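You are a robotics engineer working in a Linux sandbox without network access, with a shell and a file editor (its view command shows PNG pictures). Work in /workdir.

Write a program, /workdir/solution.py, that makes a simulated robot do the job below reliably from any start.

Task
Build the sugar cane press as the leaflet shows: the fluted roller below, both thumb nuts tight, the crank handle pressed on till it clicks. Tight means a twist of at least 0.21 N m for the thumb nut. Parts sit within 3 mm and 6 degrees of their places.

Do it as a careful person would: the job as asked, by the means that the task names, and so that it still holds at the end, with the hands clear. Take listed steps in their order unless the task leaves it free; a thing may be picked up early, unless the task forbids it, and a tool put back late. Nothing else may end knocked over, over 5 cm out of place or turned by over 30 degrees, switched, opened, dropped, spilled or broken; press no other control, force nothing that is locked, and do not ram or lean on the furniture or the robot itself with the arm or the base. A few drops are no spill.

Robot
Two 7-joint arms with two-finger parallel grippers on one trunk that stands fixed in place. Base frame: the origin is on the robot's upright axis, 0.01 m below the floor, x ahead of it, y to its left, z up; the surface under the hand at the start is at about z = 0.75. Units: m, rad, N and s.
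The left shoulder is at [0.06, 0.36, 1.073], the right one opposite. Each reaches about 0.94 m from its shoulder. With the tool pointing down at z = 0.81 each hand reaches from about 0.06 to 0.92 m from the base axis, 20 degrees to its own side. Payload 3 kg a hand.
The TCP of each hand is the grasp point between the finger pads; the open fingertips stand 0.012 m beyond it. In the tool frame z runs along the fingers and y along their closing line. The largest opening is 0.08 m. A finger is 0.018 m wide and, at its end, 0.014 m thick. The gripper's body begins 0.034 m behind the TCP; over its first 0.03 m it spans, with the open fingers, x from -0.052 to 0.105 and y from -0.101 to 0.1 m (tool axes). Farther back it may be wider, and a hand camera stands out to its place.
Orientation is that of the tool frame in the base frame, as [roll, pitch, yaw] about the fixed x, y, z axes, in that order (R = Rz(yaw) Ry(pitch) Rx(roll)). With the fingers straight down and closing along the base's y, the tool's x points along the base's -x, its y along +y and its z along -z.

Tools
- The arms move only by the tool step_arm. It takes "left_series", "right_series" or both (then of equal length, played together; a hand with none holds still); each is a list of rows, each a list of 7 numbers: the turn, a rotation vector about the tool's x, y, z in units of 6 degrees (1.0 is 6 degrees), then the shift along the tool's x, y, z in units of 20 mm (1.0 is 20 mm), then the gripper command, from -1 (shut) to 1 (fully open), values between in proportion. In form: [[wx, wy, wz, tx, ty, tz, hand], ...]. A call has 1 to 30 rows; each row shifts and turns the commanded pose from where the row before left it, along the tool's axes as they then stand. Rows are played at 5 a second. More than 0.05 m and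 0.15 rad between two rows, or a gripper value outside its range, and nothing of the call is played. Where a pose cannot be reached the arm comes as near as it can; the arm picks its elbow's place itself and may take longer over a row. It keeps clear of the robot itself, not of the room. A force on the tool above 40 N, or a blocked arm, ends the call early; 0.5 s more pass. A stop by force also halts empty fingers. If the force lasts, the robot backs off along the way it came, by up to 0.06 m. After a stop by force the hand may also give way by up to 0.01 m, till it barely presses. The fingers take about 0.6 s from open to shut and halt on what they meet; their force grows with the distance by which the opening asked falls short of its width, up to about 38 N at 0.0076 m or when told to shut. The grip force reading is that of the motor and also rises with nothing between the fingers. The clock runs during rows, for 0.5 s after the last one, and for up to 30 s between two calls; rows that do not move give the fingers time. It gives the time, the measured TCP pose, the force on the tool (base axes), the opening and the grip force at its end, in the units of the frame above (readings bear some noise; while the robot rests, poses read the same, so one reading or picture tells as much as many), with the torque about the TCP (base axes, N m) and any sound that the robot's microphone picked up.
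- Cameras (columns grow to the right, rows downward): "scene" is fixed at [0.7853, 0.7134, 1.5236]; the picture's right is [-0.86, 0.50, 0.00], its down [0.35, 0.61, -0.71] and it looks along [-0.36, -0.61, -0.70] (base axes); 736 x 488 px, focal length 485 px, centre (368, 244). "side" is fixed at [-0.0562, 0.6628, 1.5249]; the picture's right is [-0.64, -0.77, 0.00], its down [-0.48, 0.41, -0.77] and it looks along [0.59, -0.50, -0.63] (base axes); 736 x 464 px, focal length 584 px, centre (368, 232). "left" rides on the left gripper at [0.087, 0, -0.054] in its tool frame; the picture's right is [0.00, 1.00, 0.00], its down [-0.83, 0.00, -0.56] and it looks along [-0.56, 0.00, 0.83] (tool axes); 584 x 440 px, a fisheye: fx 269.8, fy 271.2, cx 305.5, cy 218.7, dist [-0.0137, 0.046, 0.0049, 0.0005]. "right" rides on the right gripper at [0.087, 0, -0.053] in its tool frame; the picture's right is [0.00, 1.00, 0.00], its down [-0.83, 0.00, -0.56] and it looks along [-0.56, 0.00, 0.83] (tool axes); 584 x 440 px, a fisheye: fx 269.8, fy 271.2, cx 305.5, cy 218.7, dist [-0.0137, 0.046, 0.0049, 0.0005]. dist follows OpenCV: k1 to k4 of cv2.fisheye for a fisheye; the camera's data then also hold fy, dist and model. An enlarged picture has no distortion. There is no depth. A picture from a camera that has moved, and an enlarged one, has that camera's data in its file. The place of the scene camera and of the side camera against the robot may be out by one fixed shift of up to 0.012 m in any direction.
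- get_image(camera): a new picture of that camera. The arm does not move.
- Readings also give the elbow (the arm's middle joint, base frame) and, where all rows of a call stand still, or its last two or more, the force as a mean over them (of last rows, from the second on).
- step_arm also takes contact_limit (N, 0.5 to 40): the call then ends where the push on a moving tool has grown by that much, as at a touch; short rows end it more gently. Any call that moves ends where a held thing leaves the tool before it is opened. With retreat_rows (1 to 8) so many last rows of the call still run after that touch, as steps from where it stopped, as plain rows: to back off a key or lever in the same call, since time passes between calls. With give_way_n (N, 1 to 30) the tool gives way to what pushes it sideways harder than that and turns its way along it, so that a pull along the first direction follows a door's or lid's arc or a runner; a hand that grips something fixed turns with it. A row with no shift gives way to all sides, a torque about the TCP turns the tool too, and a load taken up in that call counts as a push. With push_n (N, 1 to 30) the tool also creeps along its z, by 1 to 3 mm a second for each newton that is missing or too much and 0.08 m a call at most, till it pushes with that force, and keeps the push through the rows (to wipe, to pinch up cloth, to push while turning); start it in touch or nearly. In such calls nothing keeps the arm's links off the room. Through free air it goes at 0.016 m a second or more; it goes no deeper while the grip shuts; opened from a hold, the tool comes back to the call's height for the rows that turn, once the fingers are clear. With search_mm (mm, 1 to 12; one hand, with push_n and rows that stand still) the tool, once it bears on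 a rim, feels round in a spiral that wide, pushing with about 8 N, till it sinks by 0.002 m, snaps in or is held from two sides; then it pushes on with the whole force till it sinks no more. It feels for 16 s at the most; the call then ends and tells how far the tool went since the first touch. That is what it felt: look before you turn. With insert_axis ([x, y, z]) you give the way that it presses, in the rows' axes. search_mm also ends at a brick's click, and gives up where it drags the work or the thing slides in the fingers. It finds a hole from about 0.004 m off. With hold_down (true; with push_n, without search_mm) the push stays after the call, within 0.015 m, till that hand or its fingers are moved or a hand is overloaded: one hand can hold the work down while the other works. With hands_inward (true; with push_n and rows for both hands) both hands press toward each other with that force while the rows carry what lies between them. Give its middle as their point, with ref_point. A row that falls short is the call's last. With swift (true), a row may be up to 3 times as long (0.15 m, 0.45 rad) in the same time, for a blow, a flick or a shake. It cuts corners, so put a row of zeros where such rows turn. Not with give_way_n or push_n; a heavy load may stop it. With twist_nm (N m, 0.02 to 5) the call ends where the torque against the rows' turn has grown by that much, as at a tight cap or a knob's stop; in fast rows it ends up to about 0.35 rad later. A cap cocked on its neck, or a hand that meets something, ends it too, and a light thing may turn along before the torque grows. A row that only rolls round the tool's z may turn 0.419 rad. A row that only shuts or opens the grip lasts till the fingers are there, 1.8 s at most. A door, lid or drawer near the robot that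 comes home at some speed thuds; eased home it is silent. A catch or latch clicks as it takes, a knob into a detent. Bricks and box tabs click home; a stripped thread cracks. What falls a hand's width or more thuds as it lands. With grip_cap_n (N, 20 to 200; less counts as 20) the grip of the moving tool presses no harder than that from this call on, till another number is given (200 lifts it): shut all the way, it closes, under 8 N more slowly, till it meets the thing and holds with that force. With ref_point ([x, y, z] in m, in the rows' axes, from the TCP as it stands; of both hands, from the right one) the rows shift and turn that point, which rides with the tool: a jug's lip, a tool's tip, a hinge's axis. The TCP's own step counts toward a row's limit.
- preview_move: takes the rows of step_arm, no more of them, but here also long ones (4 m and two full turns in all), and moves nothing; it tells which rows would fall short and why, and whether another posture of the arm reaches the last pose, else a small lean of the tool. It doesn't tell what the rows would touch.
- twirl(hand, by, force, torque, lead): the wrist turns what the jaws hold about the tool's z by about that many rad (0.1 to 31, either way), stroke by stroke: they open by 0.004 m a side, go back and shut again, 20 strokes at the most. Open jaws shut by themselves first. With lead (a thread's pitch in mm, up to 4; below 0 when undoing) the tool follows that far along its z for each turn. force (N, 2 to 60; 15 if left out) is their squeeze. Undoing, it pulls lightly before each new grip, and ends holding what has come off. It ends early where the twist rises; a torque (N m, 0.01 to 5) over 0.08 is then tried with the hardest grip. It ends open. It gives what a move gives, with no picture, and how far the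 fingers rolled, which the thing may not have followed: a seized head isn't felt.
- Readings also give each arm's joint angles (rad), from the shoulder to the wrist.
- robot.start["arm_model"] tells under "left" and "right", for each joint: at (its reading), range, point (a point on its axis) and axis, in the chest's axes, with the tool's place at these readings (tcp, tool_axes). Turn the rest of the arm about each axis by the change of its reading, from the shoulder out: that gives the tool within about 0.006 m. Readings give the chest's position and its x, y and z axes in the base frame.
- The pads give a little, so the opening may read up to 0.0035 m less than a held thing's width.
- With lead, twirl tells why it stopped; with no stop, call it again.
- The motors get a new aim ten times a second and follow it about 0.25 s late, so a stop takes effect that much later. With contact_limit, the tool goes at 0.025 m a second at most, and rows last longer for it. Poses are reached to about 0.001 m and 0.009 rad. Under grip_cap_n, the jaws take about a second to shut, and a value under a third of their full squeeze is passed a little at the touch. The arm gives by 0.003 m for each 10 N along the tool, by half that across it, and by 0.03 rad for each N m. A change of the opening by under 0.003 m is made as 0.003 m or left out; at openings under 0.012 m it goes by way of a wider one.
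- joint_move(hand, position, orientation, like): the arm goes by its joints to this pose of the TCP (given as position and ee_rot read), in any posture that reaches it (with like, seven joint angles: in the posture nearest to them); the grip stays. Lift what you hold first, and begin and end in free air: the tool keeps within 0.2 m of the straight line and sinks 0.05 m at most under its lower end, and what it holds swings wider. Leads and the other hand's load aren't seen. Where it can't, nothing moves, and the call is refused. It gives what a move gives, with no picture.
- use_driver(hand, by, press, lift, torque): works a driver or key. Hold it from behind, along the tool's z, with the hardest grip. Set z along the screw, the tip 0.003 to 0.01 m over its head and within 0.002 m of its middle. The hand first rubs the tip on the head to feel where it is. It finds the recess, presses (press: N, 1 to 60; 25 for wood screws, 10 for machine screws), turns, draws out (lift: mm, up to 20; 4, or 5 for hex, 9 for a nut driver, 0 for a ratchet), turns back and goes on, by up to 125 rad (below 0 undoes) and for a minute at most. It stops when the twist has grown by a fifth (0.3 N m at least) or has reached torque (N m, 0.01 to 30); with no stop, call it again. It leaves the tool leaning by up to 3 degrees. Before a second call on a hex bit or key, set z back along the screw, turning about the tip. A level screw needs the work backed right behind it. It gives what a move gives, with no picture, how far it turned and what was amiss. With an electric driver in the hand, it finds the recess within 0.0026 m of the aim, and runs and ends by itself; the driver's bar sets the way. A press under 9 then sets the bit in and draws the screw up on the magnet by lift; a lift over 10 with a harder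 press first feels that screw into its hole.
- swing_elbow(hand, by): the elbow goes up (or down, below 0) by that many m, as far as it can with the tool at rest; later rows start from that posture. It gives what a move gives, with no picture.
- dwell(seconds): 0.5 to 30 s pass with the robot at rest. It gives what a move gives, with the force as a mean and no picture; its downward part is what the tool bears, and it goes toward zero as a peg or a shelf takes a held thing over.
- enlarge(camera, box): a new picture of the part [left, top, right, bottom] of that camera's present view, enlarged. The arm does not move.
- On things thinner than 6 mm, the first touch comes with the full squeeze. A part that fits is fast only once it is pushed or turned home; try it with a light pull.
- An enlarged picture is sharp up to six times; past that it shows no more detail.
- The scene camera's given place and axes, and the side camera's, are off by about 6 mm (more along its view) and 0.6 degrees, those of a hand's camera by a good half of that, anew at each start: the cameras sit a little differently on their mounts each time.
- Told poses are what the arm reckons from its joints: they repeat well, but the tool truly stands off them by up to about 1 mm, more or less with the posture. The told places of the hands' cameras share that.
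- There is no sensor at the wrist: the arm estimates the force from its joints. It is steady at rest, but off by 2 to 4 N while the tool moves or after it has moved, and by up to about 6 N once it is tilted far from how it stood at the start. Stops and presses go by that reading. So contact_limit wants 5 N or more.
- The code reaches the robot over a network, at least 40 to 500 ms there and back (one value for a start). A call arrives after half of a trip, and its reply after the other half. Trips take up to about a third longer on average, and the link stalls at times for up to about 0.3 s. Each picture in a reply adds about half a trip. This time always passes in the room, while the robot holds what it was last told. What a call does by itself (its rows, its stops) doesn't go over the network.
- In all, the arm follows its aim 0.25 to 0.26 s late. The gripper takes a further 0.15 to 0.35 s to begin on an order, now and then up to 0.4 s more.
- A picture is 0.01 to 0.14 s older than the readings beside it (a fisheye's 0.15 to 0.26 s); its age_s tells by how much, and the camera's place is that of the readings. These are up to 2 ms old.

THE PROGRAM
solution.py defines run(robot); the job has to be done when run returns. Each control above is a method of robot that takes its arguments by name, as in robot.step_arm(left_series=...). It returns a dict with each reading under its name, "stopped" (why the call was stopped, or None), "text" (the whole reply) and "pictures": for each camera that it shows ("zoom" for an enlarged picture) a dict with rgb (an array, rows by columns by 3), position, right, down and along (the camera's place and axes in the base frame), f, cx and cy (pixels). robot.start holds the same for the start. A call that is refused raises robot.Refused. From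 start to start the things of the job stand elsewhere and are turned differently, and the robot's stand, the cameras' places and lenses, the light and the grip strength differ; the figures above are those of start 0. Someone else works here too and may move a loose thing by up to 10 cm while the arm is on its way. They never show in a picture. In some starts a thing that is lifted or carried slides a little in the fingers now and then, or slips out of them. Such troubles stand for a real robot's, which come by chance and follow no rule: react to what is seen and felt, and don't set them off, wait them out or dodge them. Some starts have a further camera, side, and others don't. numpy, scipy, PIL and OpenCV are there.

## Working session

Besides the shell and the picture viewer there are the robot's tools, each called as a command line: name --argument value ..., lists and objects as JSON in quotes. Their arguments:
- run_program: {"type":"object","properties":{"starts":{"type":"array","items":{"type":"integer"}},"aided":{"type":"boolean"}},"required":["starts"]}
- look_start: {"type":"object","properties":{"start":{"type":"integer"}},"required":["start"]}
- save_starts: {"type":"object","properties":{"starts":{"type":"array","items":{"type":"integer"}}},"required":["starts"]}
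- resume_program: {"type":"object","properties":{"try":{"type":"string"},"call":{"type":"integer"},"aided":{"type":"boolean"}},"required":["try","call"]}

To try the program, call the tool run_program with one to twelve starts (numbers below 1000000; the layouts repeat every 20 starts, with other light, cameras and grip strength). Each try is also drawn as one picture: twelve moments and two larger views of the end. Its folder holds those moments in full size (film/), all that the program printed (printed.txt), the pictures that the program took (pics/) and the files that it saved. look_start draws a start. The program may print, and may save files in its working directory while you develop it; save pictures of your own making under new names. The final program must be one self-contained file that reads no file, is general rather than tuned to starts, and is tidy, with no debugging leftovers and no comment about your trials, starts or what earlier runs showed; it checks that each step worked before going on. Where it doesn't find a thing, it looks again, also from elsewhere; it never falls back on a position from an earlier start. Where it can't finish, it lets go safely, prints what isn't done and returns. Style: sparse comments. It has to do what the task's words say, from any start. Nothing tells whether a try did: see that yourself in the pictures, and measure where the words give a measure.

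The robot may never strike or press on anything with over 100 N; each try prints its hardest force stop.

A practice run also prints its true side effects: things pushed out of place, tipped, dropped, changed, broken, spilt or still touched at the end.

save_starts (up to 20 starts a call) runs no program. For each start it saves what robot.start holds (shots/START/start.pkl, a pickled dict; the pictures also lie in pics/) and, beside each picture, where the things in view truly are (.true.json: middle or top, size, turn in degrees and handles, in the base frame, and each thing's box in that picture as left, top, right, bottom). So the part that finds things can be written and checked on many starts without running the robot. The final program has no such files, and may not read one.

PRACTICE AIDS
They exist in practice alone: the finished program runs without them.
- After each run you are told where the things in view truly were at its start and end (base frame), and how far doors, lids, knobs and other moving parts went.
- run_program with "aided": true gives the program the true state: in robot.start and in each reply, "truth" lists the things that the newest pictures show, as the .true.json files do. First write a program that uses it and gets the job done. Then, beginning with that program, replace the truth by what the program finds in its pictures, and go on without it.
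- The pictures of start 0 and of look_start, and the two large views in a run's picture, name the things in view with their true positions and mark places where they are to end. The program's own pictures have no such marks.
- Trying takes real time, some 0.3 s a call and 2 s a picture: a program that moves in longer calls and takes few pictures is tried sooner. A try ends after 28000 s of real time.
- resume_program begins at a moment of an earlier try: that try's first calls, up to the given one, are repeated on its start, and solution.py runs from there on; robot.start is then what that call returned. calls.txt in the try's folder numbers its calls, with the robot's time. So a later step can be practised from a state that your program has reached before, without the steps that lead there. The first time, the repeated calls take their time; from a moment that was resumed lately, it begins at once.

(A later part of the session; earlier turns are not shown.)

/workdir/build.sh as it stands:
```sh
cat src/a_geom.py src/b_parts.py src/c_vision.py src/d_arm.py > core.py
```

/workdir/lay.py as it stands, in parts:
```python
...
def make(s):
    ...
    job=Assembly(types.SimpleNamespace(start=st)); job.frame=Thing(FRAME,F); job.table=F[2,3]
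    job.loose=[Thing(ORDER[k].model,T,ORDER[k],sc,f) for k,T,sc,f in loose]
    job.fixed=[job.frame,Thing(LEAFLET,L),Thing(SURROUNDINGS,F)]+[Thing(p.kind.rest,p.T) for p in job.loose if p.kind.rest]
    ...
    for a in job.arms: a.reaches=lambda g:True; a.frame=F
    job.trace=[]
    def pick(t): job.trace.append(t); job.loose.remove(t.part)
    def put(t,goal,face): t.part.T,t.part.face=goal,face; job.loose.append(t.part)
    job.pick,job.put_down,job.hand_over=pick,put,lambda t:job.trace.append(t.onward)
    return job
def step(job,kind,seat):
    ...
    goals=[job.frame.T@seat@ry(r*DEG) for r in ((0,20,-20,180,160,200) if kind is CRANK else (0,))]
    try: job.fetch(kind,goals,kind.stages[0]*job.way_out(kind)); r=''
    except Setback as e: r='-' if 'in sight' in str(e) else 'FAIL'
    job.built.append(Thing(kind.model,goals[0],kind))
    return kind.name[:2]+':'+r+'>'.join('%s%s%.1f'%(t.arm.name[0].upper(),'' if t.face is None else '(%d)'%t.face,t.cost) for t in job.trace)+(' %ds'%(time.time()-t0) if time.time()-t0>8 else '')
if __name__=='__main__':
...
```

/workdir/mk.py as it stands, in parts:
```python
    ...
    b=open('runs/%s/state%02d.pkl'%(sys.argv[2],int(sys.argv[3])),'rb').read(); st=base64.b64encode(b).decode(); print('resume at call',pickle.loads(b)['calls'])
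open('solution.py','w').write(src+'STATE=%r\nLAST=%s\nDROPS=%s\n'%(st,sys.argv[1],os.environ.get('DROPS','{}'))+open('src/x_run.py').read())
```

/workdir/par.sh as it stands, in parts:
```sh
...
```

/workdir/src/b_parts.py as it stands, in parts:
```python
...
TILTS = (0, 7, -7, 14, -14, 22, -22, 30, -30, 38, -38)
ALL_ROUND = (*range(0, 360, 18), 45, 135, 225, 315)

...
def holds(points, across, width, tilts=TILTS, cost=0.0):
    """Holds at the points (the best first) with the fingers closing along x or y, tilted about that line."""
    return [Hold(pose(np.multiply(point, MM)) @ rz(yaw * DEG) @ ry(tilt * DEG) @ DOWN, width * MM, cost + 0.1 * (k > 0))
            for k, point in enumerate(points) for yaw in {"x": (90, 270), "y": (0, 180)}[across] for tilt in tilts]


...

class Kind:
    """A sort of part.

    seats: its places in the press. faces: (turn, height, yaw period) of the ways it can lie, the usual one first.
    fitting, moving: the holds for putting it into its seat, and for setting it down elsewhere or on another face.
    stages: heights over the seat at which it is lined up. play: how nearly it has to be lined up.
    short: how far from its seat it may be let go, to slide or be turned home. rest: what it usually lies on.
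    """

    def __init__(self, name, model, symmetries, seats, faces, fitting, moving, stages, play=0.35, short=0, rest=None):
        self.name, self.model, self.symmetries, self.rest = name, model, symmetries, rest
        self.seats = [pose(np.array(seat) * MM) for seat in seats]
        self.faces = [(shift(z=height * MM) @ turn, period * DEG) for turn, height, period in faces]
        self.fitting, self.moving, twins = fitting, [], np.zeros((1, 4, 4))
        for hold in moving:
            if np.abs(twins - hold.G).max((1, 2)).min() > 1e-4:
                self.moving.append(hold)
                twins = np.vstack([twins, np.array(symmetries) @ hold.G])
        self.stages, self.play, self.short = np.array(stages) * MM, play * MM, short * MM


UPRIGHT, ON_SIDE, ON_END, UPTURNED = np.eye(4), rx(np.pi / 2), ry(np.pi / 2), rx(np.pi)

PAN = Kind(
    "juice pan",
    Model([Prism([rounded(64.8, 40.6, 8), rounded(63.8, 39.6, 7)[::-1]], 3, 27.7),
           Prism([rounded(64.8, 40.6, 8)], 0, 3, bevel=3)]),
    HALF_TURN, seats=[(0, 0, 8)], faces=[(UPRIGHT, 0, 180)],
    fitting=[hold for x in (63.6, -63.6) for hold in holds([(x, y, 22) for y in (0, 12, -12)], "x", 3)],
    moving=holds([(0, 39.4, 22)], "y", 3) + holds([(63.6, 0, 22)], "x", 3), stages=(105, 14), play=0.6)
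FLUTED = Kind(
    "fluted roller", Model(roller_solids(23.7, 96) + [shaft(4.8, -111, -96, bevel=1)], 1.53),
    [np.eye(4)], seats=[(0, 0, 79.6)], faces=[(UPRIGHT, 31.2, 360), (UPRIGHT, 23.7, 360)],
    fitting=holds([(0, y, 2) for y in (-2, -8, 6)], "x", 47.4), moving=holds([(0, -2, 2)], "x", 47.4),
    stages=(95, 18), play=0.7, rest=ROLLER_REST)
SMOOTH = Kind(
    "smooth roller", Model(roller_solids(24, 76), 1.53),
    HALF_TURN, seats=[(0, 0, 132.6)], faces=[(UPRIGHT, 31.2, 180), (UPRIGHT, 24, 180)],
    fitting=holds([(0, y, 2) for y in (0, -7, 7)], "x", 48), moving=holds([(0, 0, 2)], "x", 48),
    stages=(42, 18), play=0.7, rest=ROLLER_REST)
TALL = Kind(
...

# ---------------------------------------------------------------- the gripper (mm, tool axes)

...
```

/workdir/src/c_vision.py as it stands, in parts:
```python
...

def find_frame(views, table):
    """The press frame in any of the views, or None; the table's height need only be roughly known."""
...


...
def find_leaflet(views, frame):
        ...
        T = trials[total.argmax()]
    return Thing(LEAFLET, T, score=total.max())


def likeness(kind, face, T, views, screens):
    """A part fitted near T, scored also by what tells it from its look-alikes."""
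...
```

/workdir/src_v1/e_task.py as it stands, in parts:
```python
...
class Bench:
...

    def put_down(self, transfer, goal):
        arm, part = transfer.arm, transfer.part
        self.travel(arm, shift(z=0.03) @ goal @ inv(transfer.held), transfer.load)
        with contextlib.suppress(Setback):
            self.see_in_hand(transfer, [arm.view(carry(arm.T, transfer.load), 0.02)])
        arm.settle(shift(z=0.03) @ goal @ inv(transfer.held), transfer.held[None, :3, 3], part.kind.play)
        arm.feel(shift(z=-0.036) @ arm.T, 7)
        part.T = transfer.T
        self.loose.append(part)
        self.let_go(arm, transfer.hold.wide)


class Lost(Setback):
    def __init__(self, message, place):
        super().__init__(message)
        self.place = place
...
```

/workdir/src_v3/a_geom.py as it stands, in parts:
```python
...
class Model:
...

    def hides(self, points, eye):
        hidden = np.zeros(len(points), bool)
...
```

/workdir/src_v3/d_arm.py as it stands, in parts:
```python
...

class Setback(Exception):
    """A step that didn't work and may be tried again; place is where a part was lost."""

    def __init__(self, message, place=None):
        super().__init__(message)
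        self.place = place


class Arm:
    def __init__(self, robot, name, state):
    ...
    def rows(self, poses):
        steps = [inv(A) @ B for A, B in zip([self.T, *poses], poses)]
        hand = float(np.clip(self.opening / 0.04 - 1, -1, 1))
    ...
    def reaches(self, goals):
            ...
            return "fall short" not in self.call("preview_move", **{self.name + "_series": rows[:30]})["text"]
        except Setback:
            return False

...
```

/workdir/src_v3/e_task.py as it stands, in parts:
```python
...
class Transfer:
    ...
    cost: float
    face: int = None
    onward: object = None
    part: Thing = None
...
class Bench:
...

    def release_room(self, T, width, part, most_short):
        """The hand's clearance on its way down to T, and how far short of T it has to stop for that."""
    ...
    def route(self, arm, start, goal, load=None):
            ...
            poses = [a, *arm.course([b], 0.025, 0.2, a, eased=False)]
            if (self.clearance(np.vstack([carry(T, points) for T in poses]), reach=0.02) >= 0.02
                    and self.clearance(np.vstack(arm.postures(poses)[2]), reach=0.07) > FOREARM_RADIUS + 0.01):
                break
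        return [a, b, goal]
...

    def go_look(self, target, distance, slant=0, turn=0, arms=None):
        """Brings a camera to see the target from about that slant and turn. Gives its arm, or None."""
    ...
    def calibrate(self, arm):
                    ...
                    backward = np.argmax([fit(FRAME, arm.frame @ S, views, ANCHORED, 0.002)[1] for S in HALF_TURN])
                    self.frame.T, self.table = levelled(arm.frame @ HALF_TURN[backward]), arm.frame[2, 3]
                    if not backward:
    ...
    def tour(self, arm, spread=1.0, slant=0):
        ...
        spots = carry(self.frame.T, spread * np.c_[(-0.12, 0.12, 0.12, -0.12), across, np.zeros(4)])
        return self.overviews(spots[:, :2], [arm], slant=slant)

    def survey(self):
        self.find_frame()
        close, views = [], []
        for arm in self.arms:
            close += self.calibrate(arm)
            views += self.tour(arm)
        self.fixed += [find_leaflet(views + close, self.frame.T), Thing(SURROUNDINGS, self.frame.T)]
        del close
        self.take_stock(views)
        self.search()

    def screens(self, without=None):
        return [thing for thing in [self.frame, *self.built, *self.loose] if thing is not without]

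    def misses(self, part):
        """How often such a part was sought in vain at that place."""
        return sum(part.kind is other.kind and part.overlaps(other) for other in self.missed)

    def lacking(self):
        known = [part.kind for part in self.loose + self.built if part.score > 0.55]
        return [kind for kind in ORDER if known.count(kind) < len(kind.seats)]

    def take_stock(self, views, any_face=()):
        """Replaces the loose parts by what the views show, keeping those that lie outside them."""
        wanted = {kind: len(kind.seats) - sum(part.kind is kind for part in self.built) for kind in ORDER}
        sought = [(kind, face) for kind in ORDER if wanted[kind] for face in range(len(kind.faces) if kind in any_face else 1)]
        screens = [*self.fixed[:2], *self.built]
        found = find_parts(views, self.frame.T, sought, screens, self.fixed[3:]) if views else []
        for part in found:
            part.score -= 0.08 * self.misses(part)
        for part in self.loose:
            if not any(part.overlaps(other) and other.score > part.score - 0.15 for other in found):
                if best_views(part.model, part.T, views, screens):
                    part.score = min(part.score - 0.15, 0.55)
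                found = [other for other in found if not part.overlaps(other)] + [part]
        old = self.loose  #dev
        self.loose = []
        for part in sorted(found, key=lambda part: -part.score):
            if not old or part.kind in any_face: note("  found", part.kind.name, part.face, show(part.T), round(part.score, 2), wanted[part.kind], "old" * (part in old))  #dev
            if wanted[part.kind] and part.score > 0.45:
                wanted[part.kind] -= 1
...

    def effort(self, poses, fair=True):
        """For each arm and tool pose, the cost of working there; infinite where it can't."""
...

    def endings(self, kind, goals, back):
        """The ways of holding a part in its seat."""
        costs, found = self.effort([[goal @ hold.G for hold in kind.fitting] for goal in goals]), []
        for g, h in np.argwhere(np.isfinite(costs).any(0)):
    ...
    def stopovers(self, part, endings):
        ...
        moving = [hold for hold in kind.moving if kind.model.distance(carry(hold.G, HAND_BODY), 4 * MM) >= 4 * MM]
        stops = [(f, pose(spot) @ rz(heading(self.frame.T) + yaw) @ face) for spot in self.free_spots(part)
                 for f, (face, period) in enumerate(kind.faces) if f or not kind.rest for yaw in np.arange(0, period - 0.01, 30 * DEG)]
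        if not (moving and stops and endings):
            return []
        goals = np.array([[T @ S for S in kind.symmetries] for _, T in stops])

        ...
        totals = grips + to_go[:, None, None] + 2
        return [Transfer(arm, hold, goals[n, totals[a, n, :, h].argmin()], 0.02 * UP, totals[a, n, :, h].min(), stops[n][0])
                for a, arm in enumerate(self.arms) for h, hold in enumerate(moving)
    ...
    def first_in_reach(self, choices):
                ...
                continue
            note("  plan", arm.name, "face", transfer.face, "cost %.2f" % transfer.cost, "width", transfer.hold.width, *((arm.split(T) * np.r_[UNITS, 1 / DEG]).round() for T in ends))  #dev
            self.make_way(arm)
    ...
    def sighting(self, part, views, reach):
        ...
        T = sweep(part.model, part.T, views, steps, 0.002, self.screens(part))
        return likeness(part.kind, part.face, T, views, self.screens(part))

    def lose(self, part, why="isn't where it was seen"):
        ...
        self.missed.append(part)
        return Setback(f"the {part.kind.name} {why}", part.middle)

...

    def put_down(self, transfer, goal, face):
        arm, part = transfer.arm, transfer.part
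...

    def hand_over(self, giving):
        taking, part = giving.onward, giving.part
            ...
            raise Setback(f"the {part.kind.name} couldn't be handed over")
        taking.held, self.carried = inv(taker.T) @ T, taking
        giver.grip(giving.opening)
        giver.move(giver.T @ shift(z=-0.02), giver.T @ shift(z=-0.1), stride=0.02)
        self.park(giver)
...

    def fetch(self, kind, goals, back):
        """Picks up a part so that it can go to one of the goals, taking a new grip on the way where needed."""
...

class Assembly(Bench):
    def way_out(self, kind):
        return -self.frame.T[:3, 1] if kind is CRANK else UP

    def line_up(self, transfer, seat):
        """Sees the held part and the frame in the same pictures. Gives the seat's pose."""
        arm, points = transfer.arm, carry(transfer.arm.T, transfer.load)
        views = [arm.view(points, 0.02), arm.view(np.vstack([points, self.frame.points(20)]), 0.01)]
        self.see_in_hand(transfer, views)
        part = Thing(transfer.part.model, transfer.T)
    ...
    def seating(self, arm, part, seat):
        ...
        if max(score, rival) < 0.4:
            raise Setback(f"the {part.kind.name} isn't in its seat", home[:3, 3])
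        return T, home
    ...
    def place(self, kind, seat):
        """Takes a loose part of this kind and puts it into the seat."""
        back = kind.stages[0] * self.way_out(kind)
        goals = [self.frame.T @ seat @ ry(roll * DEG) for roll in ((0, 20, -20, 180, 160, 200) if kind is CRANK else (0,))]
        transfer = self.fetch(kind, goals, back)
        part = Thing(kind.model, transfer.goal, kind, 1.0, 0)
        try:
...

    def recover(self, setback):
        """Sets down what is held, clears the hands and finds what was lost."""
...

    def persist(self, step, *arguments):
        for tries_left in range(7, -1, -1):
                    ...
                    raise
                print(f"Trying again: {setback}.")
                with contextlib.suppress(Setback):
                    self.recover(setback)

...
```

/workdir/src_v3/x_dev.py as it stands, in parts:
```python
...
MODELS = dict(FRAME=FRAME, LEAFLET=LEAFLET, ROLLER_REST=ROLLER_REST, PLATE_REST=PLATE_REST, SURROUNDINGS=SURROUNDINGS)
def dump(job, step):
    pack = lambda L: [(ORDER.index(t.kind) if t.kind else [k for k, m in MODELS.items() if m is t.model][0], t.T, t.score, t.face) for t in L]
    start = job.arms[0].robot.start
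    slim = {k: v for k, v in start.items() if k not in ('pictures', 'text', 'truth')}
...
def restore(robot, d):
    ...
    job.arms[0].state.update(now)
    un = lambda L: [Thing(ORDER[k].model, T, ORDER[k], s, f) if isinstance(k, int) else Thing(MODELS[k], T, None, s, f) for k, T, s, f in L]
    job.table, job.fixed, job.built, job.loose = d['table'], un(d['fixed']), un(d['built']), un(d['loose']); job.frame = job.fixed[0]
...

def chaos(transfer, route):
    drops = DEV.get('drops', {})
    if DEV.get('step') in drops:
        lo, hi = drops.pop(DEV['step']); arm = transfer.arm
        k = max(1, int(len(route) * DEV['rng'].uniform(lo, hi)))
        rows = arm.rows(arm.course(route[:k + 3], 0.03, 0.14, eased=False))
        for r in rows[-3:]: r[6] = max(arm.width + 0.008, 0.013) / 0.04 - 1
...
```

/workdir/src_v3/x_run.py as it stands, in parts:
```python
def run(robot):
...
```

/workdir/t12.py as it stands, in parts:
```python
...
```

```bash
cd /workdir && python3 - <<'E'
from ed import *
block('src/c_vision.py','def likeness(',None,'''def likeness(kind, T, views, screens, usual=False, spread=ON_TABLE):
    """A part fitted near T, scored also by what tells it from its look-alikes."""
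    T, score, _ = fit(kind.model, T, views, spread, 0.003, screens)

    def seen(model, at, front):
        return fit(model, at, views, ON_TABLE / 20, 0.002, [*screens, Thing(front, T)])[1]

    if kind is FLUTED:
        score += 0.6 * (min(seen(LONG_END, T, SMOOTH.model), 0.4) - 0.3)
    elif kind is SMOOTH:
        score -= 0.6 * (min(max(seen(LONG_END, T @ S, SMOOTH.model) for S in HALF_TURN), 0.4) - 0.1)
    elif kind is PLATE and usual:
        score = min(score + 0.1, (score + 2 * seen(PLATE_REST, T, PLATE.model)) / 3)
    return Thing(kind.model, T, kind, score, usual)


def on_bench_top(frame, point):
    place = carry(inv(frame), point)[:2]
    return (BENCH_TOP[0] < place).all() and (place < BENCH_TOP[1]).all()


def find_parts(views, frame, screens):
    """The parts that lie around the frame in their usual way, the clearest first."""
    chart, claims, found = Chart(views, frame[2, 3], screens), [], []
    steps = grid(x=(0.003, 0.0015), y=(0.003, 0.0015), rz=(6 * DEG, 2 * DEG))
    for kind in ORDER:
        model, (lying, period) = kind.model, kind.faces[0]
        for guess in chart.candidates(model, shift(z=kind.raised) @ lying, period, 7):
            near, heart = best_views(model, guess.T, views, screens), carry(guess.T, model.heart)
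            for S in HALF_TURN[:1 + (period > 4)] if near and on_bench_top(frame, heart) else ():
                T = sweep(model, pose(heart) @ S @ pose(-heart) @ guess.T, near, steps, 0.002, screens)
                claims.append(likeness(kind, T, near, screens, usual=True))
    for claim in sorted(claims, key=lambda claim: (0.45 - claim.score) * claim.model.radius ** 0.5):
        if claim.score > 0.5 and not any(claim.overlaps(other) for other in found + screens):
            found.append(claim)
    return sorted(found, key=lambda part: -part.score)


def home_in(kind, T, view, views, screens):
    """The best fit of a part that one view shows at about T, though nearer or leaning more or less."""
    model = kind.model
    steps = grid(x=(0.003, 0.0015), y=(0.003, 0.0015), z=(0.021, 0.003), rz=(4 * DEG, 4 * DEG)) + [0, 0, 0.009, 0, 0, 0]
    T = sweep(model, T, views, view.along_sight(carry(T, model.heart), steps), 0.003, screens)
    scatter = np.random.default_rng(0).normal(size=(6, 900, 6)) * np.linspace(0, 1, 900)[:, None] ** 0.3
    lean = min(0.008 / model.radius, 12 * DEG)
    for k, steps in enumerate(scatter * [0.002, 0.002, 0.005, lean, lean, 0.3 * lean]):
        T = sweep(model, T, views, steps * 0.8 ** k, 0.004 * 0.8 ** k, screens)
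    ways = [likeness(kind, T @ S, views, screens, spread=LOOSE) for S in HALF_TURN[:1 + (kind is FLUTED)]]
    return max(ways, key=lambda part: part.score)


def find_tumbled(kind, views, frame, things, lifts):
    """Likely parts of this kind in any pose, with their lowest points about lifts above the table."""
    model, found = kind.model, []
    lean = np.arcsin(min(0.34, 0.02 / model.radius))
    turns = [UPRIGHT] + [about(k * lean) for about in (rx, ry) for k in (1, -1, 2, -2)]
    guesses = [[] for _ in kind.faces]
    for view, lift in itertools.product(views, lifts):
        chart = Chart([view], frame[2, 3] + lift, [thing for thing in things if thing.model is LEAFLET], things)
        for (alike, (face, period)), turn in itertools.product(zip(guesses, kind.faces), turns):
            places = chart.candidates(model, model.standing(turn @ face), max(period, np.pi / 2), 2)
            alike += [(guess, view) for guess in places if on_bench_top(frame, guess.middle)]
    for alike in guesses:
        tried = []
        for guess, view in sorted(alike, key=lambda pair: -pair[0].score):
            if len(tried) < 24 / len(guesses) and sum(np.linalg.norm(guess.middle - place) < 0.04 for place in tried) < 4:
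                tried.append(guess.middle)
                found.append(home_in(kind, guess.T, view, best_views(model, guess.T, views, things, 0.3), things))
    return [part for part in found
            if part.bottom > frame[2, 3] - 4 * MM and not any(part.cuts(thing, 3 * MM) for thing in things)]

''')
edit('src/a_geom.py',('''    def hides(self''','''    def standing(self, turn):
        return shift(z=-carry(turn, self.point)[:, 2].min()) @ turn

    def hides(self'''))
block('src/b_parts.py','class Kind:','# ---------------------------------------------------------------- the gripper','''class Kind:
    """A sort of part.

    seats: its places in the press. faces: (turn, yaw period) of the ways it can lie, the usual one first.
    fitting, moving: the holds for putting it into its seat, and for setting it down elsewhere or on another face.
    stages: heights over the seat at which it is lined up. play: how nearly it has to be lined up.
    short: how far from its seat it may be let go, to slide or be turned home.
    rest: what it usually lies on, and raised: by how much that lifts it.
    """

    def __init__(self, name, model, symmetries, seats, faces, fitting, moving, stages, play=0.35, short=0, rest=None, raised=0):
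        self.name, self.model, self.symmetries, self.rest = name, model, symmetries, rest
        self.seats = [pose(np.array(seat) * MM) for seat in seats]
        self.faces = [(model.standing(turn), period * DEG) for turn, period in faces]
        self.fitting, self.moving, twins = fitting, [], np.zeros((1, 4, 4))
        for hold in moving:
            if np.abs(twins - hold.G).max((1, 2)).min() > 1e-4:
                self.moving.append(hold)
                twins = np.vstack([twins, np.array(symmetries) @ hold.G])
        self.stages, self.play, self.short, self.raised = np.array(stages) * MM, play * MM, short * MM, raised * MM


UPRIGHT, ON_SIDE, ON_END, UPTURNED = np.eye(4), rx(np.pi / 2), ry(np.pi / 2), rx(np.pi)
ROLLED = [ry(angle * DEG) for angle in range(0, 360, 15)]

PAN = Kind(
    "juice pan",
    Model([Prism([rounded(64.8, 40.6, 8), rounded(63.8, 39.6, 7)[::-1]], 3, 27.7),
           Prism([rounded(64.8, 40.6, 8)], 0, 3, bevel=3)]),
    HALF_TURN, seats=[(0, 0, 8)], faces=[(UPRIGHT, 180)],
    fitting=[hold for x in (63.6, -63.6) for hold in holds([(x, y, 22) for y in (0, 12, -12)], "x", 3)],
    moving=holds([(x, 39.4, 22) for x in (0, 22, -22, 44, -44)], "y", 3) + holds([(63.6, y, 22) for y in (0, 20, -20)], "x", 3),
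    stages=(105, 14), play=0.6)
FLUTED = Kind(
    "fluted roller", Model(roller_solids(23.7, 96) + [shaft(4.8, -111, -96, bevel=1)], 1.53),
    ROLLED, seats=[(0, 0, 79.6)], faces=[(UPRIGHT, 360)],
    fitting=holds([(0, y, 2) for y in (-2, -8, 6)], "x", 47.4),
    moving=holds([(0, y, 2) for y in (-2, -16, 14, -30, 30)], "x", 47.4, STEEP),
    stages=(95, 18), play=0.7, rest=ROLLER_REST, raised=7.5)
SMOOTH = Kind(
    "smooth roller", Model(roller_solids(24, 76), 1.53),
    [S @ roll for S in HALF_TURN for roll in ROLLED], seats=[(0, 0, 132.6)], faces=[(UPRIGHT, 180)],
    fitting=holds([(0, y, 2) for y in (0, -7, 7)], "x", 48),
    moving=holds([(0, y, 2) for y in (0, 15, 30)], "x", 48, STEEP),
    stages=(42, 18), play=0.7, rest=ROLLER_REST, raised=7.2)
TALL = Kind(
    "tall block", Model(block_solids(53, True), 1.03),
    flipped(HALF_TURN, 53), seats=[(0, 65, 80), (0, -65, 80)], faces=[(UPRIGHT, 180), (ON_SIDE, 180), (ON_END, 180)],
    fitting=holds([(0, 0, 48)], "y", 22),
    moving=[hold for k in range(3) for hold in holds_round((0, 0, 26.5), (38, 22, 53), k, 0.5 * (k == 2))],
    stages=(106, 82), short=26)
SHORT = Kind(
    "short block", Model(block_solids(23.6, False), 1.03),
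    HALF_TURN, seats=[(0, 65, 133), (0, -65, 133)], faces=[(UPRIGHT, 180), (ON_SIDE, 360), (ON_END, 360), (UPTURNED, 180)],
    fitting=holds([(0, 0, 26)], "y", 22),
    moving=[hold for k in range(3) for hold in holds_round((0, 0, 11.8), (38, 22, 23.6), k, 0.5 * (k == 2))],
    stages=(53, 29), short=16)
BRIDGE = Kind(
    "top bridge",
    Model([Prism([rect(-28, 28, -80, 80), arc(20, 65, 3.85)[::-1], arc(-20, -65, 3.85)[::-1]], 0, 8),
           box(-7, 7, -29.8, 29.8, 8, 26, 2.5)], 1.53),
    HALF_TURN, seats=[(0, 0, 157.3)], faces=[(UPRIGHT, 180), (UPTURNED, 180)],
    fitting=holds([(0, 0, 25)], "x", 14),
    moving=holds([(0, 0, 25), (0, 18, 25)], "x", 14, STEEP) + holds([(0, 0, 25)], "y", 59.6)
    + holds([(0, 45, 14)], "x", 56, STEEP, 0.5) + holds([(0, y, 1) for y in (0, 20, 45)], "x", 56, np.add(TILTS, 180)),
    stages=(38, 27))
NUT = Kind(
    "thumb nut", Model([disc(0, 0, 13.9, 6.5, 20.2, 2), disc(0, 0, 8.9, 0, 6.5)], 1.03, rough=0.65),
    [rz(angle * DEG) for angle in range(0, 360, 15)], seats=[(20, 65, 165.3), (-20, -65, 165.3)],
    faces=[(UPRIGHT, 1), (UPTURNED, 1), (ON_SIDE, 360)],
    fitting=holds([(0, 0, 16)], "x", 27.8, TILTS[:7])[:7],
    moving=holds_round((0, 0, 13.35), (27.8, 16, 19.7), 0) + holds_round((0, 0, 10.1), (24, 24, 20.2), 2, 0.2)[:2],
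    stages=(30, 19), short=7)
PLATE = Kind(
    "feed plate",
    Model([Prism([rect(-52, 52, 0, 100), arc(20, 50.2, 14)[::-1], arc(-20, 50.2, 14)[::-1]], -2.5, 2.5, axis=0)], 1.03),
    flipped(HALF_TURN, 100), seats=[(-46, 0, 56)], faces=[(UPRIGHT, 180), (ON_END, 180)],
    fitting=holds([(0, 0, 100)], "x", 5),
    moving=[Hold(shift(10.9 * MM, 0, 0.05) @ ON_END @ rz(np.pi) @ DOWN, 11.5 * MM, 0, 0.014)],
    stages=(62, 49), short=28, rest=PLATE_REST, raised=6)
CRANK = Kind(
    "crank handle",
    Model([shaft(12, -26, 0, bevel=1), box(0, 58, -26, -20, -8, 8, 0.8), shaft(12, -70, -26, x=50, bevel=4)], 1.03),
    [np.eye(4)], seats=[(0, -95, 79.6)], faces=[(UPRIGHT, 360), (UPTURNED, 360)],
    fitting=holds([(50, -50, 3)], "x", 24) + holds([(50, -50, -3)], "x", 24, np.add(TILTS, 180)),
    moving=holds([(50, -48, 5), (0, -9, 5)], "x", 24) + holds([(50, -48, -5), (0, -9, -5)], "x", 24, np.add(TILTS, 180))
    + holds([(50, -45, 5), (50, -45, -5)], "y", 50, ALL_ROUND), stages=(31, 20))
ORDER = [PAN, FLUTED, TALL, SMOOTH, SHORT, BRIDGE, NUT, PLATE, CRANK]
SURE = 0.55


class Thing:
    """A model in its place; for a part also how clearly it was seen there, and whether it lies in its usual way."""

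    def __init__(self, model, T, kind=None, score=1.0, usual=False):
        self.model, self.T, self.kind, self.score, self.usual = model, T, kind, score, usual

    @property
    def middle(self):
        return carry(self.T, self.model.middle)

    @property
    def bottom(self):
        return self.points()[:, 2].min()

    def points(self, every=1):
        return carry(self.T, self.model.point[::every])

    def distance(self, points, reach):
        return self.model.distance(carry(inv(self.T), points), reach)

    def cuts(self, other, slack=1.5 * MM):
        inside = np.vstack([self.middle + (self.points(3) - self.middle) * share for share in (0.2, 0.6, 1)])
        return other.distance(inside, 0) < -slack

    def overlaps(self, other):
        return self.cuts(other) or other.cuts(self) or np.linalg.norm(self.middle - other.middle) < 0.02


''')
edit('src/b_parts.py',('ALL_ROUND = (','STEEP = (0, 12, -12, 24, -24, 36, -36, 48, -48)\nALL_ROUND = ('),('cost + 0.1 * (k > 0))','cost + 0.1 * ((k + 1) // 2) ** 2)'))
block('src/d_arm.py','class Setback','class Arm:','''class Setback(Exception):
    """A step that didn't work and may be tried again; lost is a part that isn't where it was thought to be."""

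    def __init__(self, message, lost=None):
        super().__init__(message)
        self.lost = lost


''')
block('src/e_task.py','    def go_look','    def find_frame','''    def go_look(self, target, distance, slant=0, turn=0, arms=None, screens=()):
        """Brings a camera to see the target past the screens, from about that slant and turn. Gives its arm, or None."""
        choices, ring = [], target + np.c_[arc(0, 0, 0.025, end=300, step=60), np.zeros(6)]
        for arm in arms or self.arms:
            ways = list(itertools.product(range(-90, 91, 15), range(-24, 49, 8)))
            poses = [arm.aim(target, distance, arm.azimuth(target) + t * DEG, s * DEG) for t, s in ways]
            costs = arm.postures(poses)[1] + np.abs(np.subtract(ways, (turn, slant))) @ [0.02, 0.05]
            for k, screen in itertools.product(np.flatnonzero(costs < 5), screens):
                to_screen = inv(screen.T)
                costs[k] += 3 * screen.model.hides(carry(to_screen, ring), (to_screen @ poses[k] @ arm.camera)[:3, 3]).mean()
            choices += [(cost + np.linalg.norm(arm.T[:3, 3] - target), arm, T) for cost, T in zip(costs, poses)]
        tried = 0
        for cost, arm, T in sorted(choices, key=lambda choice: choice[0]):
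            if np.isfinite(cost) and tried < 6 and self.hand_clearance(T, 0.08, None) >= 0.008 and self.spares_forearm(arm, [T]):
                tried += 1
                self.make_way(arm)
                if arm.reaches(self.route(arm, arm.T, T)):
                    self.travel(arm, T)
                    return arm
        return None

    def overviews(self, spots, arms, slant=0):
        found = (self.go_look(np.array([x, y, self.table]), 0.46, slant, 0, arms) for x, y in spots)
        return [arm.view() for arm in found if arm]

    def close_ups(self, target, distance):
        views, arms = [], None
        for slant, turn in ((0, 0), (24, 45), (24, -45)):
            arm = self.go_look(target, distance, slant, turn, arms, [self.frame])
            if arm:
                views, arms = views + [arm.view()], [arm]
        return views

''')
edit('src/e_task.py',('''            if (self.clearance(np.vstack([carry(T, points) for T in poses]), reach=0.02) >= 0.02
                    and self.clearance(np.vstack(arm.postures(poses)[2]), reach=0.07) > FOREARM_RADIUS + 0.01):
''','''            swept = np.vstack([carry(T, points) for T in poses])
            if self.clearance(swept, reach=0.02) >= 0.02 and self.spares_forearm(arm, poses):
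'''),
('''    def release_room(''','''    def spares_forearm(self, arm, poses):
        return self.clearance(np.vstack(arm.postures(poses)[2]), reach=0.07) > FOREARM_RADIUS + 0.01

    def release_room('''),
('self.frame.T, self.table = levelled(arm.frame @ HALF_TURN[backward]), arm.frame[2, 3]','self.frame.T, self.table = levelled(arm.frame @ HALF_TURN[backward]), arm.frame[2, 3]'),
('return self.overviews(spots[:, :2], [arm], slant=slant)','return self.overviews(spots[:, :2], [arm], slant)'))
block('src/e_task.py','    def survey(self):','    def effort(','''    def survey(self):
        self.find_frame()
        close, views = [], []
        for arm in self.arms:
            close += self.calibrate(arm)
            views += self.tour(arm)
        leaflet = find_leaflet(views + close, self.frame.T)
        self.fixed += [leaflet, Thing(SURROUNDINGS, self.frame.T)]
        close.clear()
        for part in find_parts(views, self.frame.T, [self.frame, leaflet]):
            self.adopt(part)
        self.fixed += [Thing(part.kind.rest, part.T) for part in self.loose if part.kind.rest]
        for kind in ORDER:
            for _ in kind.seats[len(self.at_hand(kind)):]:
                with contextlib.suppress(Setback):
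                    self.search(kind, views=views)

    def screens(self, without=None):
        return [thing for thing in [self.frame, *self.built, *self.loose] if thing is not without]

    def at_hand(self, kind):
        return [part for part in self.loose if part.kind is kind and part.score > SURE]

    def adopt(self, part):
        """Adds a part to the loose ones, in place of those that were seen less clearly."""
        note("  found", part.kind.name, show(inv(self.frame.T) @ part.T), round(part.score, 2))  #dev
        self.loose = [other for other in self.loose if other.score > SURE or not part.overlaps(other)] + [part]
        alike = sorted((other for other in self.loose if other.kind is part.kind), key=lambda other: -other.score)
        for extra in alike[len(part.kind.seats) - sum(other.kind is part.kind for other in self.built):]:
            self.loose.remove(extra)

    def misses(self, part):
        """How often such a part was sought in vain at that place."""
        return sum(part.kind is other.kind and part.overlaps(other) for other in self.missed)

    def review(self, views):
        """Follows the loose parts that the views show. Gives those that are no longer there."""
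        gone = []
        for part in self.loose:
            near = best_views(part.model, part.T, views, self.screens(part), 0.8)
            seen = self.sighting(part, near, 0.009) if near else part
            if seen.score > max(SURE, part.score - 0.2):
                part.T, part.score = seen.T, seen.score
            elif near:
                note("  gone", part.kind.name, round(seen.score, 2))  #dev
                part.score = min(seen.score, SURE)
                gone.append(part)
        return gone

    def spot(self, kind, views, lifts=(0.004,)):
        """The likeliest part of this kind that isn't known yet."""
        known = [thing for thing in self.things() if thing.model is not SURROUNDINGS and (not thing.kind or thing.score > SURE)]
        found = find_tumbled(kind, views, self.frame.T, known, lifts)
        for part in found:
            part.score -= 0.08 * self.misses(part)
        return max(found, key=lambda part: part.score, default=Thing(kind.model, None, kind, 0))

    def lookouts(self, place, views):
        """Sets of views, each with the heights at which to seek: near the place, on the press, all over the table."""
        if views:
            yield views, [0.004]
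        if place is not None:
            yield self.close_ups(np.r_[place[:2], self.table + 0.02], 0.4), [0.004]
            if np.linalg.norm((place - self.frame.middle)[:2]) < 0.15:
                yield self.close_ups(self.frame.middle, 0.36), np.arange(0.01, 0.18, 0.026)
        for way, arm in itertools.product(((1, 0), (1.3, 16), (0.7, -16)), self.arms):
            yield self.tour(arm, *way), [0.004]

    def search(self, kind, place=None, views=None):
        """Finds a part in any pose, looks at it closely, and follows up what it has pushed aside."""
        for views, lifts in self.lookouts(place, views):
            self.review(views)
            guess = self.spot(kind, views, lifts)
            note("  guess", kind.name, round(guess.score, 2), guess.T is not None and show(inv(self.frame.T) @ guess.T))  #dev
            if guess.score > 0.48:
                views = self.close_ups(guess.middle, 0.3)
                gone, part = self.review(views), self.spot(kind, views, [guess.bottom - self.table])
                if part.score > SURE:
                    for v in views[1:2]: snap("found", v, part)  #dev
                    self.adopt(part)
                    for moved in (self.spot(other.kind, views) for other in gone):
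                        if moved.score > SURE + 0.07:
                            self.adopt(moved)
                    return
                self.missed.append(guess)
        raise Setback(f"no {kind.name} is in sight")

''')
edit('src/e_task.py',
('''    face: int = None
''','''    stopover: bool = False
'''),
('''        stops = [(f, pose(spot) @ rz(heading(self.frame.T) + yaw) @ face) for spot in self.free_spots(part)
                 for f, (face, period) in enumerate(kind.faces) if f or not kind.rest for yaw in np.arange(0, period - 0.01, 30 * DEG)]
''','''        stops = [pose(spot) @ rz(heading(self.frame.T) + yaw) @ face for spot in self.free_spots(part)
                 for face, period in kind.faces for yaw in np.arange(0, period - 0.01, 30 * DEG)]
'''),
('for S in kind.symmetries] for _, T in stops])','for S in kind.symmetries] for T in stops])'),
('0.02 * UP, totals[a, n, :, h].min(), stops[n][0])','0.03 * UP, totals[a, n, :, h].min(), True)'),
('"face", transfer.face,','"stop" * transfer.stopover,'),
('return likeness(part.kind, part.face, T, views, self.screens(part))','return likeness(part.kind, T, views, self.screens(part), part.usual, ON_TABLE if part.usual else STANDING)'),
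('{why}", part.middle)','{why}", part)'),
('''isn't in its seat", home[:3, 3])''','''isn't in its seat", part)'''),
('part = Thing(kind.model, transfer.goal, kind, 1.0, 0)','part = Thing(kind.model, transfer.goal, kind)'),
('''        taking.held, self.carried = inv(taker.T) @ T, taking
''','''        taking.held, self.carried = inv(taker.T) @ T, taking
        part.T, taking.S = pose(next(self.free_spots(part), part.middle), self.frame.T[:3, :3]), UPRIGHT
'''),
('''        back = kind.stages[0] * self.way_out(kind)
        goals = [self.frame.T @ seat @ ry(roll * DEG) for roll in ((0, 20, -20, 180, 160, 200) if kind is CRANK else (0,))]
        transfer = self.fetch(kind, goals, back)
''','''        transfer = self.fetch(kind, seat)
'''),
('''class Assembly(Bench):
    def way_out(self, kind):
        return -self.frame.T[:3, 1] if kind is CRANK else UP

''','''class Assembly(Bench):
'''),
('''    def endings(self, kind, goals, back):
        """The ways of holding a part in its seat."""
''','''    def way_out(self, kind):
        return -self.frame.T[:3, 1] if kind is CRANK else UP

    def endings(self, kind, seat):
        """The ways of holding a part in its seat."""
        back = kind.stages[0] * self.way_out(kind)
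        goals = [self.frame.T @ seat @ ry(roll * DEG) for roll in ((0, 20, -20, 180, 160, 200) if kind is CRANK else (0,))]
'''))
block('src/e_task.py','    def put_down(','    def hand_over(','''    def put_down(self, transfer, goal):
        arm, part = transfer.arm, transfer.part
        self.bring(transfer, shift(z=0.03) @ goal)
        with contextlib.suppress(Setback):
            self.see_in_hand(transfer, [arm.view(carry(arm.T, transfer.load), 0.02)])
        above = shift(z=0.03) @ goal @ inv(transfer.held)
        if not arm.feel(above, 9) and part.kind is PLATE:
            arm.settle(above, transfer.held[None, :3, 3], 0.4 * MM)
        arm.feel(shift(z=-0.033) @ arm.T, 7)
        note("  put down", offset(goal, transfer.T) * UNITS)  #dev
        part.T, part.usual = goal, part.usual and not transfer.stopover
        self.loose.append(part)
        self.let_go(arm, transfer.opening)

''')
block('src/e_task.py','    def fetch(','class Assembly','''    def plans(self, parts, endings):
        """Choices of transfers: straight to the seat, by the other hand, by the table, and clearing a neighbour away."""
        yield [self.transfers(part, endings) for part in parts]
        yield [self.transfers(part, self.handovers(part, endings)) for part in parts]
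        yield [self.transfers(part, self.stopovers(part, endings)) for part in parts]
        gaps = {other: other.distance(parts[0].points(5), 0.07) for other in self.loose if other is not parts[0]}
        for other in sorted(gaps, key=gaps.get):
            if gaps[other] < 0.07:
                yield [self.transfers(other, self.stopovers(other, self.endings(other.kind, other.kind.seats[-1])))]

    def fetch(self, kind, seat):
        """Picks up a part so that it can go into the seat, taking a new grip on the way where needed."""
        for _ in range(7):
            if not self.at_hand(kind):
                self.search(kind, next((part.middle for part in self.loose if part.kind is kind), None))
            parts = self.at_hand(kind)
            transfer = next(filter(None, map(self.first_in_reach, self.plans(parts, self.endings(kind, seat)))), None)
            self.shunned = [(transfer.arm, transfer.grasp)] if transfer else []
            if not transfer:
                dump(self, 100 + DEV["calls"])  #dev
                raise self.lose(parts[0], "can't be taken as it seems to lie")
            self.pick(transfer)
            if transfer.onward:
                return self.hand_over(transfer)
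            if not transfer.stopover:
                return transfer
            self.put_down(transfer, transfer.goal)
        raise Setback(f"no grip takes the {kind.name} to its seat")


''')
block('src/e_task.py','    def recover(','    def persist(','''    def recover(self, lost):
        """Puts back what is held, clears the hands and finds what was lost."""
        transfer = self.carried
        if transfer and transfer.holding:
            self.put_down(transfer, transfer.part.T @ transfer.S)
        elif transfer:
            lost, self.carried = Thing(transfer.part.model, transfer.T, transfer.part.kind), None
        for arm in self.arms:
            arm.rise(self.table + 0.25)
            arm.opening = 0.08
            if not lost:
                self.park(arm)
        if lost:
            self.search(lost.kind, lost.middle)

''')
edit('src/e_task.py',('self.recover(setback)','self.recover(setback.lost)'),
('''                print(f"Trying again: {setback}.")
''','''                if not DROPS:  #dev
                 print(f"Trying again: {setback}.")
'''.replace('''                if not DROPS:  #dev
                 print''','''                print''')))
edit('src/c_vision.py',('return Thing(LEAFLET, T, score=total.max())','return Thing(LEAFLET, T)'))
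edit('src/x_dev.py',('t.score, t.face)','t.score, t.usual)'),('Thing(ORDER[k].model, T, ORDER[k], s, f)','Thing(ORDER[k].model, T, ORDER[k], s, f if isinstance(f, bool) else f == 0)'),
('''def dump(job, step):
''','''def dump(job, step):
    if not DEV['log']: return
'''))
block('src/x_dev.py','def chaos(',None,'''def chaos(transfer, route):
    drops = DEV.get('drops', {})
    if DEV.get('step') in drops and not transfer.stopover:
        lo, hi = drops.pop(DEV['step']); arm = transfer.arm
        poses = arm.course(route, 0.03, 0.14, eased=False); k = min(int(DEV['rng'].uniform(lo, hi)), len(poses) - 2)
        rows = arm.rows(poses[:k]); arm.opening = min(arm.width + (0.03 if transfer.part.kind is PAN else 0.012), 0.08)
        for r in rows[-4:]: r[6] = arm.opening / 0.04 - 1
        for i in range(-len(rows) // 30 * 30, 0, 30): arm.call("step_arm", **{arm.name + "_series": rows[i:i + 30 or None]})
        lost = Thing(transfer.part.model, transfer.T, transfer.part.kind)
        note("CHAOS", k, len(poses), show(inv(arm.frame) @ transfer.T)); DEV['lost'] = (lost.kind.name, arm.frame); DEV['job'].carried = None
        raise Dropped("test drop", lost)
class Dropped(Setback): pass
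_print = print
def print(*a, **k):
    if k or not globals().get('DROPS'): _print(*a, **k)
''')
edit('src/e_task.py',('''        except Setback:
            over_seat''','''        except Dropped: raise  #dev
        except Setback:
            over_seat'''))
edit('src/x_run.py',("        steps = [","        DEV['job'] = job\n        steps = ["),('steps[n][0], 1.0, 0))','steps[n][0]))'))
edit('lay.py',('ORDER[k],sc,f) for','ORDER[k],sc,True) for'),('def put(t,goal,face): t.part.T,t.part.face=goal,face;','def put(t,goal): t.part.T=goal;'),
('job.fetch(kind,goals,kind.stages[0]*job.way_out(kind))','job.fetch(kind,seat)'),("'' if t.face is None else '(%d)'%t.face","'(%s)'%t.part.kind.name[:2]*t.stopover"),
('    job.trace=[]\n','    job.trace=[]\n    def search(*a): raise Setback("in sight")\n    job.search=search\n'))
edit('dg.py',('t.face,',''))
edit('t12.py',('''    things=[x for x in job.things() if x.model is not SURROUNDINGS]
    F=find_tumbled(kind,V,job.table,things)
''','''    gone=job.review(V); things=[x for x in job.things() if x.model is not SURROUNDINGS and (not x.kind or x.score>SURE)]
    F=sorted(find_tumbled(kind,V,job.frame.T,things,[0.004]),key=lambda p:-p.score)
'''),('flush=True','"gone",*["%s%.2f"%(p.kind.name[:3],p.score) for p in gone],flush=True'))
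E
grep -n "face\b" src/e_task.py | head; bash par.sh t12.py cases30.pkl
```

```text
5:    """An arm takes a part, turned by its symmetry S, to its seat, onto a face on the table, or onward to the other hand.
364:        stops = [pose(spot) @ rz(heading(self.frame.T) + yaw) @ face for spot in self.free_spots(part)
365:                 for face, period in kind.faces for yaw in np.arange(0, period - 0.01, 30 * DEG)]
                                                                                                 ~^^^
                                                                                                 ~^^^
                                                 ^^^^^^
                                                 ^^^^^^
    f=lambda p:'%.2f(s%.2f e%d t%d/%d)'%(p.score,p.seed,err(p)[0],np.arccos(p.T[2,2])/DEG,err(p)[1])
    f=lambda p:'%.2f(s%.2f e%d t%d/%d)'%(p.score,p.seed,err(p)[0],np.arccos(p.T[2,2])/DEG,err(p)[1])
    print(c['run'][9:],c['call'],kind.name[:5],'%.0fs'%(time.time()-t),'' if vis else 'hidden',*[f(p) for p in F[:1]],'|',*[f(p) for p in F[1:] if (err(p)[0]<6)!=(err(F[0])[0]<6)][:1],"gone",*["%s%.2f
    print(c['run'][9:],c['call'],kind.name[:5],'%.0fs'%(time.time()-t),'' if vis else 'hidden',*[f(p) for p in F[:1]],'|',*[f(p) for p in F[1:] if (err(p)[0]<6)!=(err(F[0])[0]<6)][:1],"gone",*["%s%.2f
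  File "/workdir/t12.py", line 10, in <module>
  File "/workdir/t12.py", line 10, in <module>
  File "/workdir/t12.py", line 8, in <lambda>
  File "/workdir/t12.py", line 8, in <lambda>
AttributeError: 'Thing' object has no attribute 'seed'
AttributeError: 'Thing' object has no attribute 'seed'
Traceback (most recent call last):
Traceback (most recent call last):
```

```bash
cd /workdir && wc -l src/*.py && cat t12.py par.sh && cat mk.py
```

```text
   249 src/a_geom.py
   239 src/b_parts.py
   392 src/c_vision.py
   198 src/d_arm.py
   798 src/e_task.py
    54 src/x_collect.py
    75 src/x_dev.py
    23 src/x_run.py
  2028 total
from cases import *
C=pickle.load(open(sys.argv[1],'rb'))
for c in C[int(sys.argv[2])::2]:
    R,job,kind,V=open_case(c); t=time.time()
    gone=job.review(V); things=[x for x in job.things() if x.model is not SURROUNDINGS and (not x.kind or x.score>SURE)]
    F=sorted(find_tumbled(kind,V,job.frame.T,things,[0.004]),key=lambda p:-p.score)
    err=lambda p:min((np.linalg.norm(carry(inv(job.frame.T),p.middle)/MM-q),t) for q,t in c['true'])
    f=lambda p:'%.2f(s%.2f e%d t%d/%d)'%(p.score,p.seed,err(p)[0],np.arccos(p.T[2,2])/DEG,err(p)[1])
    vis=max(min(v.sees(carry(job.frame.T,q*MM)[None],[job.frame])[0] for v in V) for q,_ in c['true'])
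    print(c['run'][9:],c['call'],kind.name[:5],'%.0fs'%(time.time()-t),'' if vis else 'hidden',*[f(p) for p in F[:1]],'|',*[f(p) for p in F[1:] if (err(p)[0]<6)!=(err(F[0])[0]<6)][:1],"gone",*["%s%.2f"%(p.kind.name[:3],p.score) for p in gone],flush=True)
export OMP_NUM_THREADS=1 OPENBLAS_NUM_THREADS=1
python3 mk.py 12; (python3 $1 $2 0 $3 > o1.txt 2>&1 & python3 $1 $2 1 $3 > o2.txt 2>&1; wait); sort -k1,1n -k2,2n o1.txt o2.txt | cut -c1-200
import os,sys,base64,pickle
# mk.py LAST [run_dir step]
src=''.join(open('src/'+f).read() for f in ('a_geom.py','b_parts.py','c_vision.py','d_arm.py','e_task.py','x_dev.py'))
open('core.py','w').write(src)
st=''
if len(sys.argv)>2:
    b=open('runs/%s/state%02d.pkl'%(sys.argv[2],int(sys.argv[3])),'rb').read(); st=base64.b64encode(b).decode(); print('resume at call',pickle.loads(b)['calls'])
open('solution.py','w').write(src+'STATE=%r\nLAST=%s\nDROPS=%s\n'%(st,sys.argv[1],os.environ.get('DROPS','{}'))+open('src/x_run.py').read())
```

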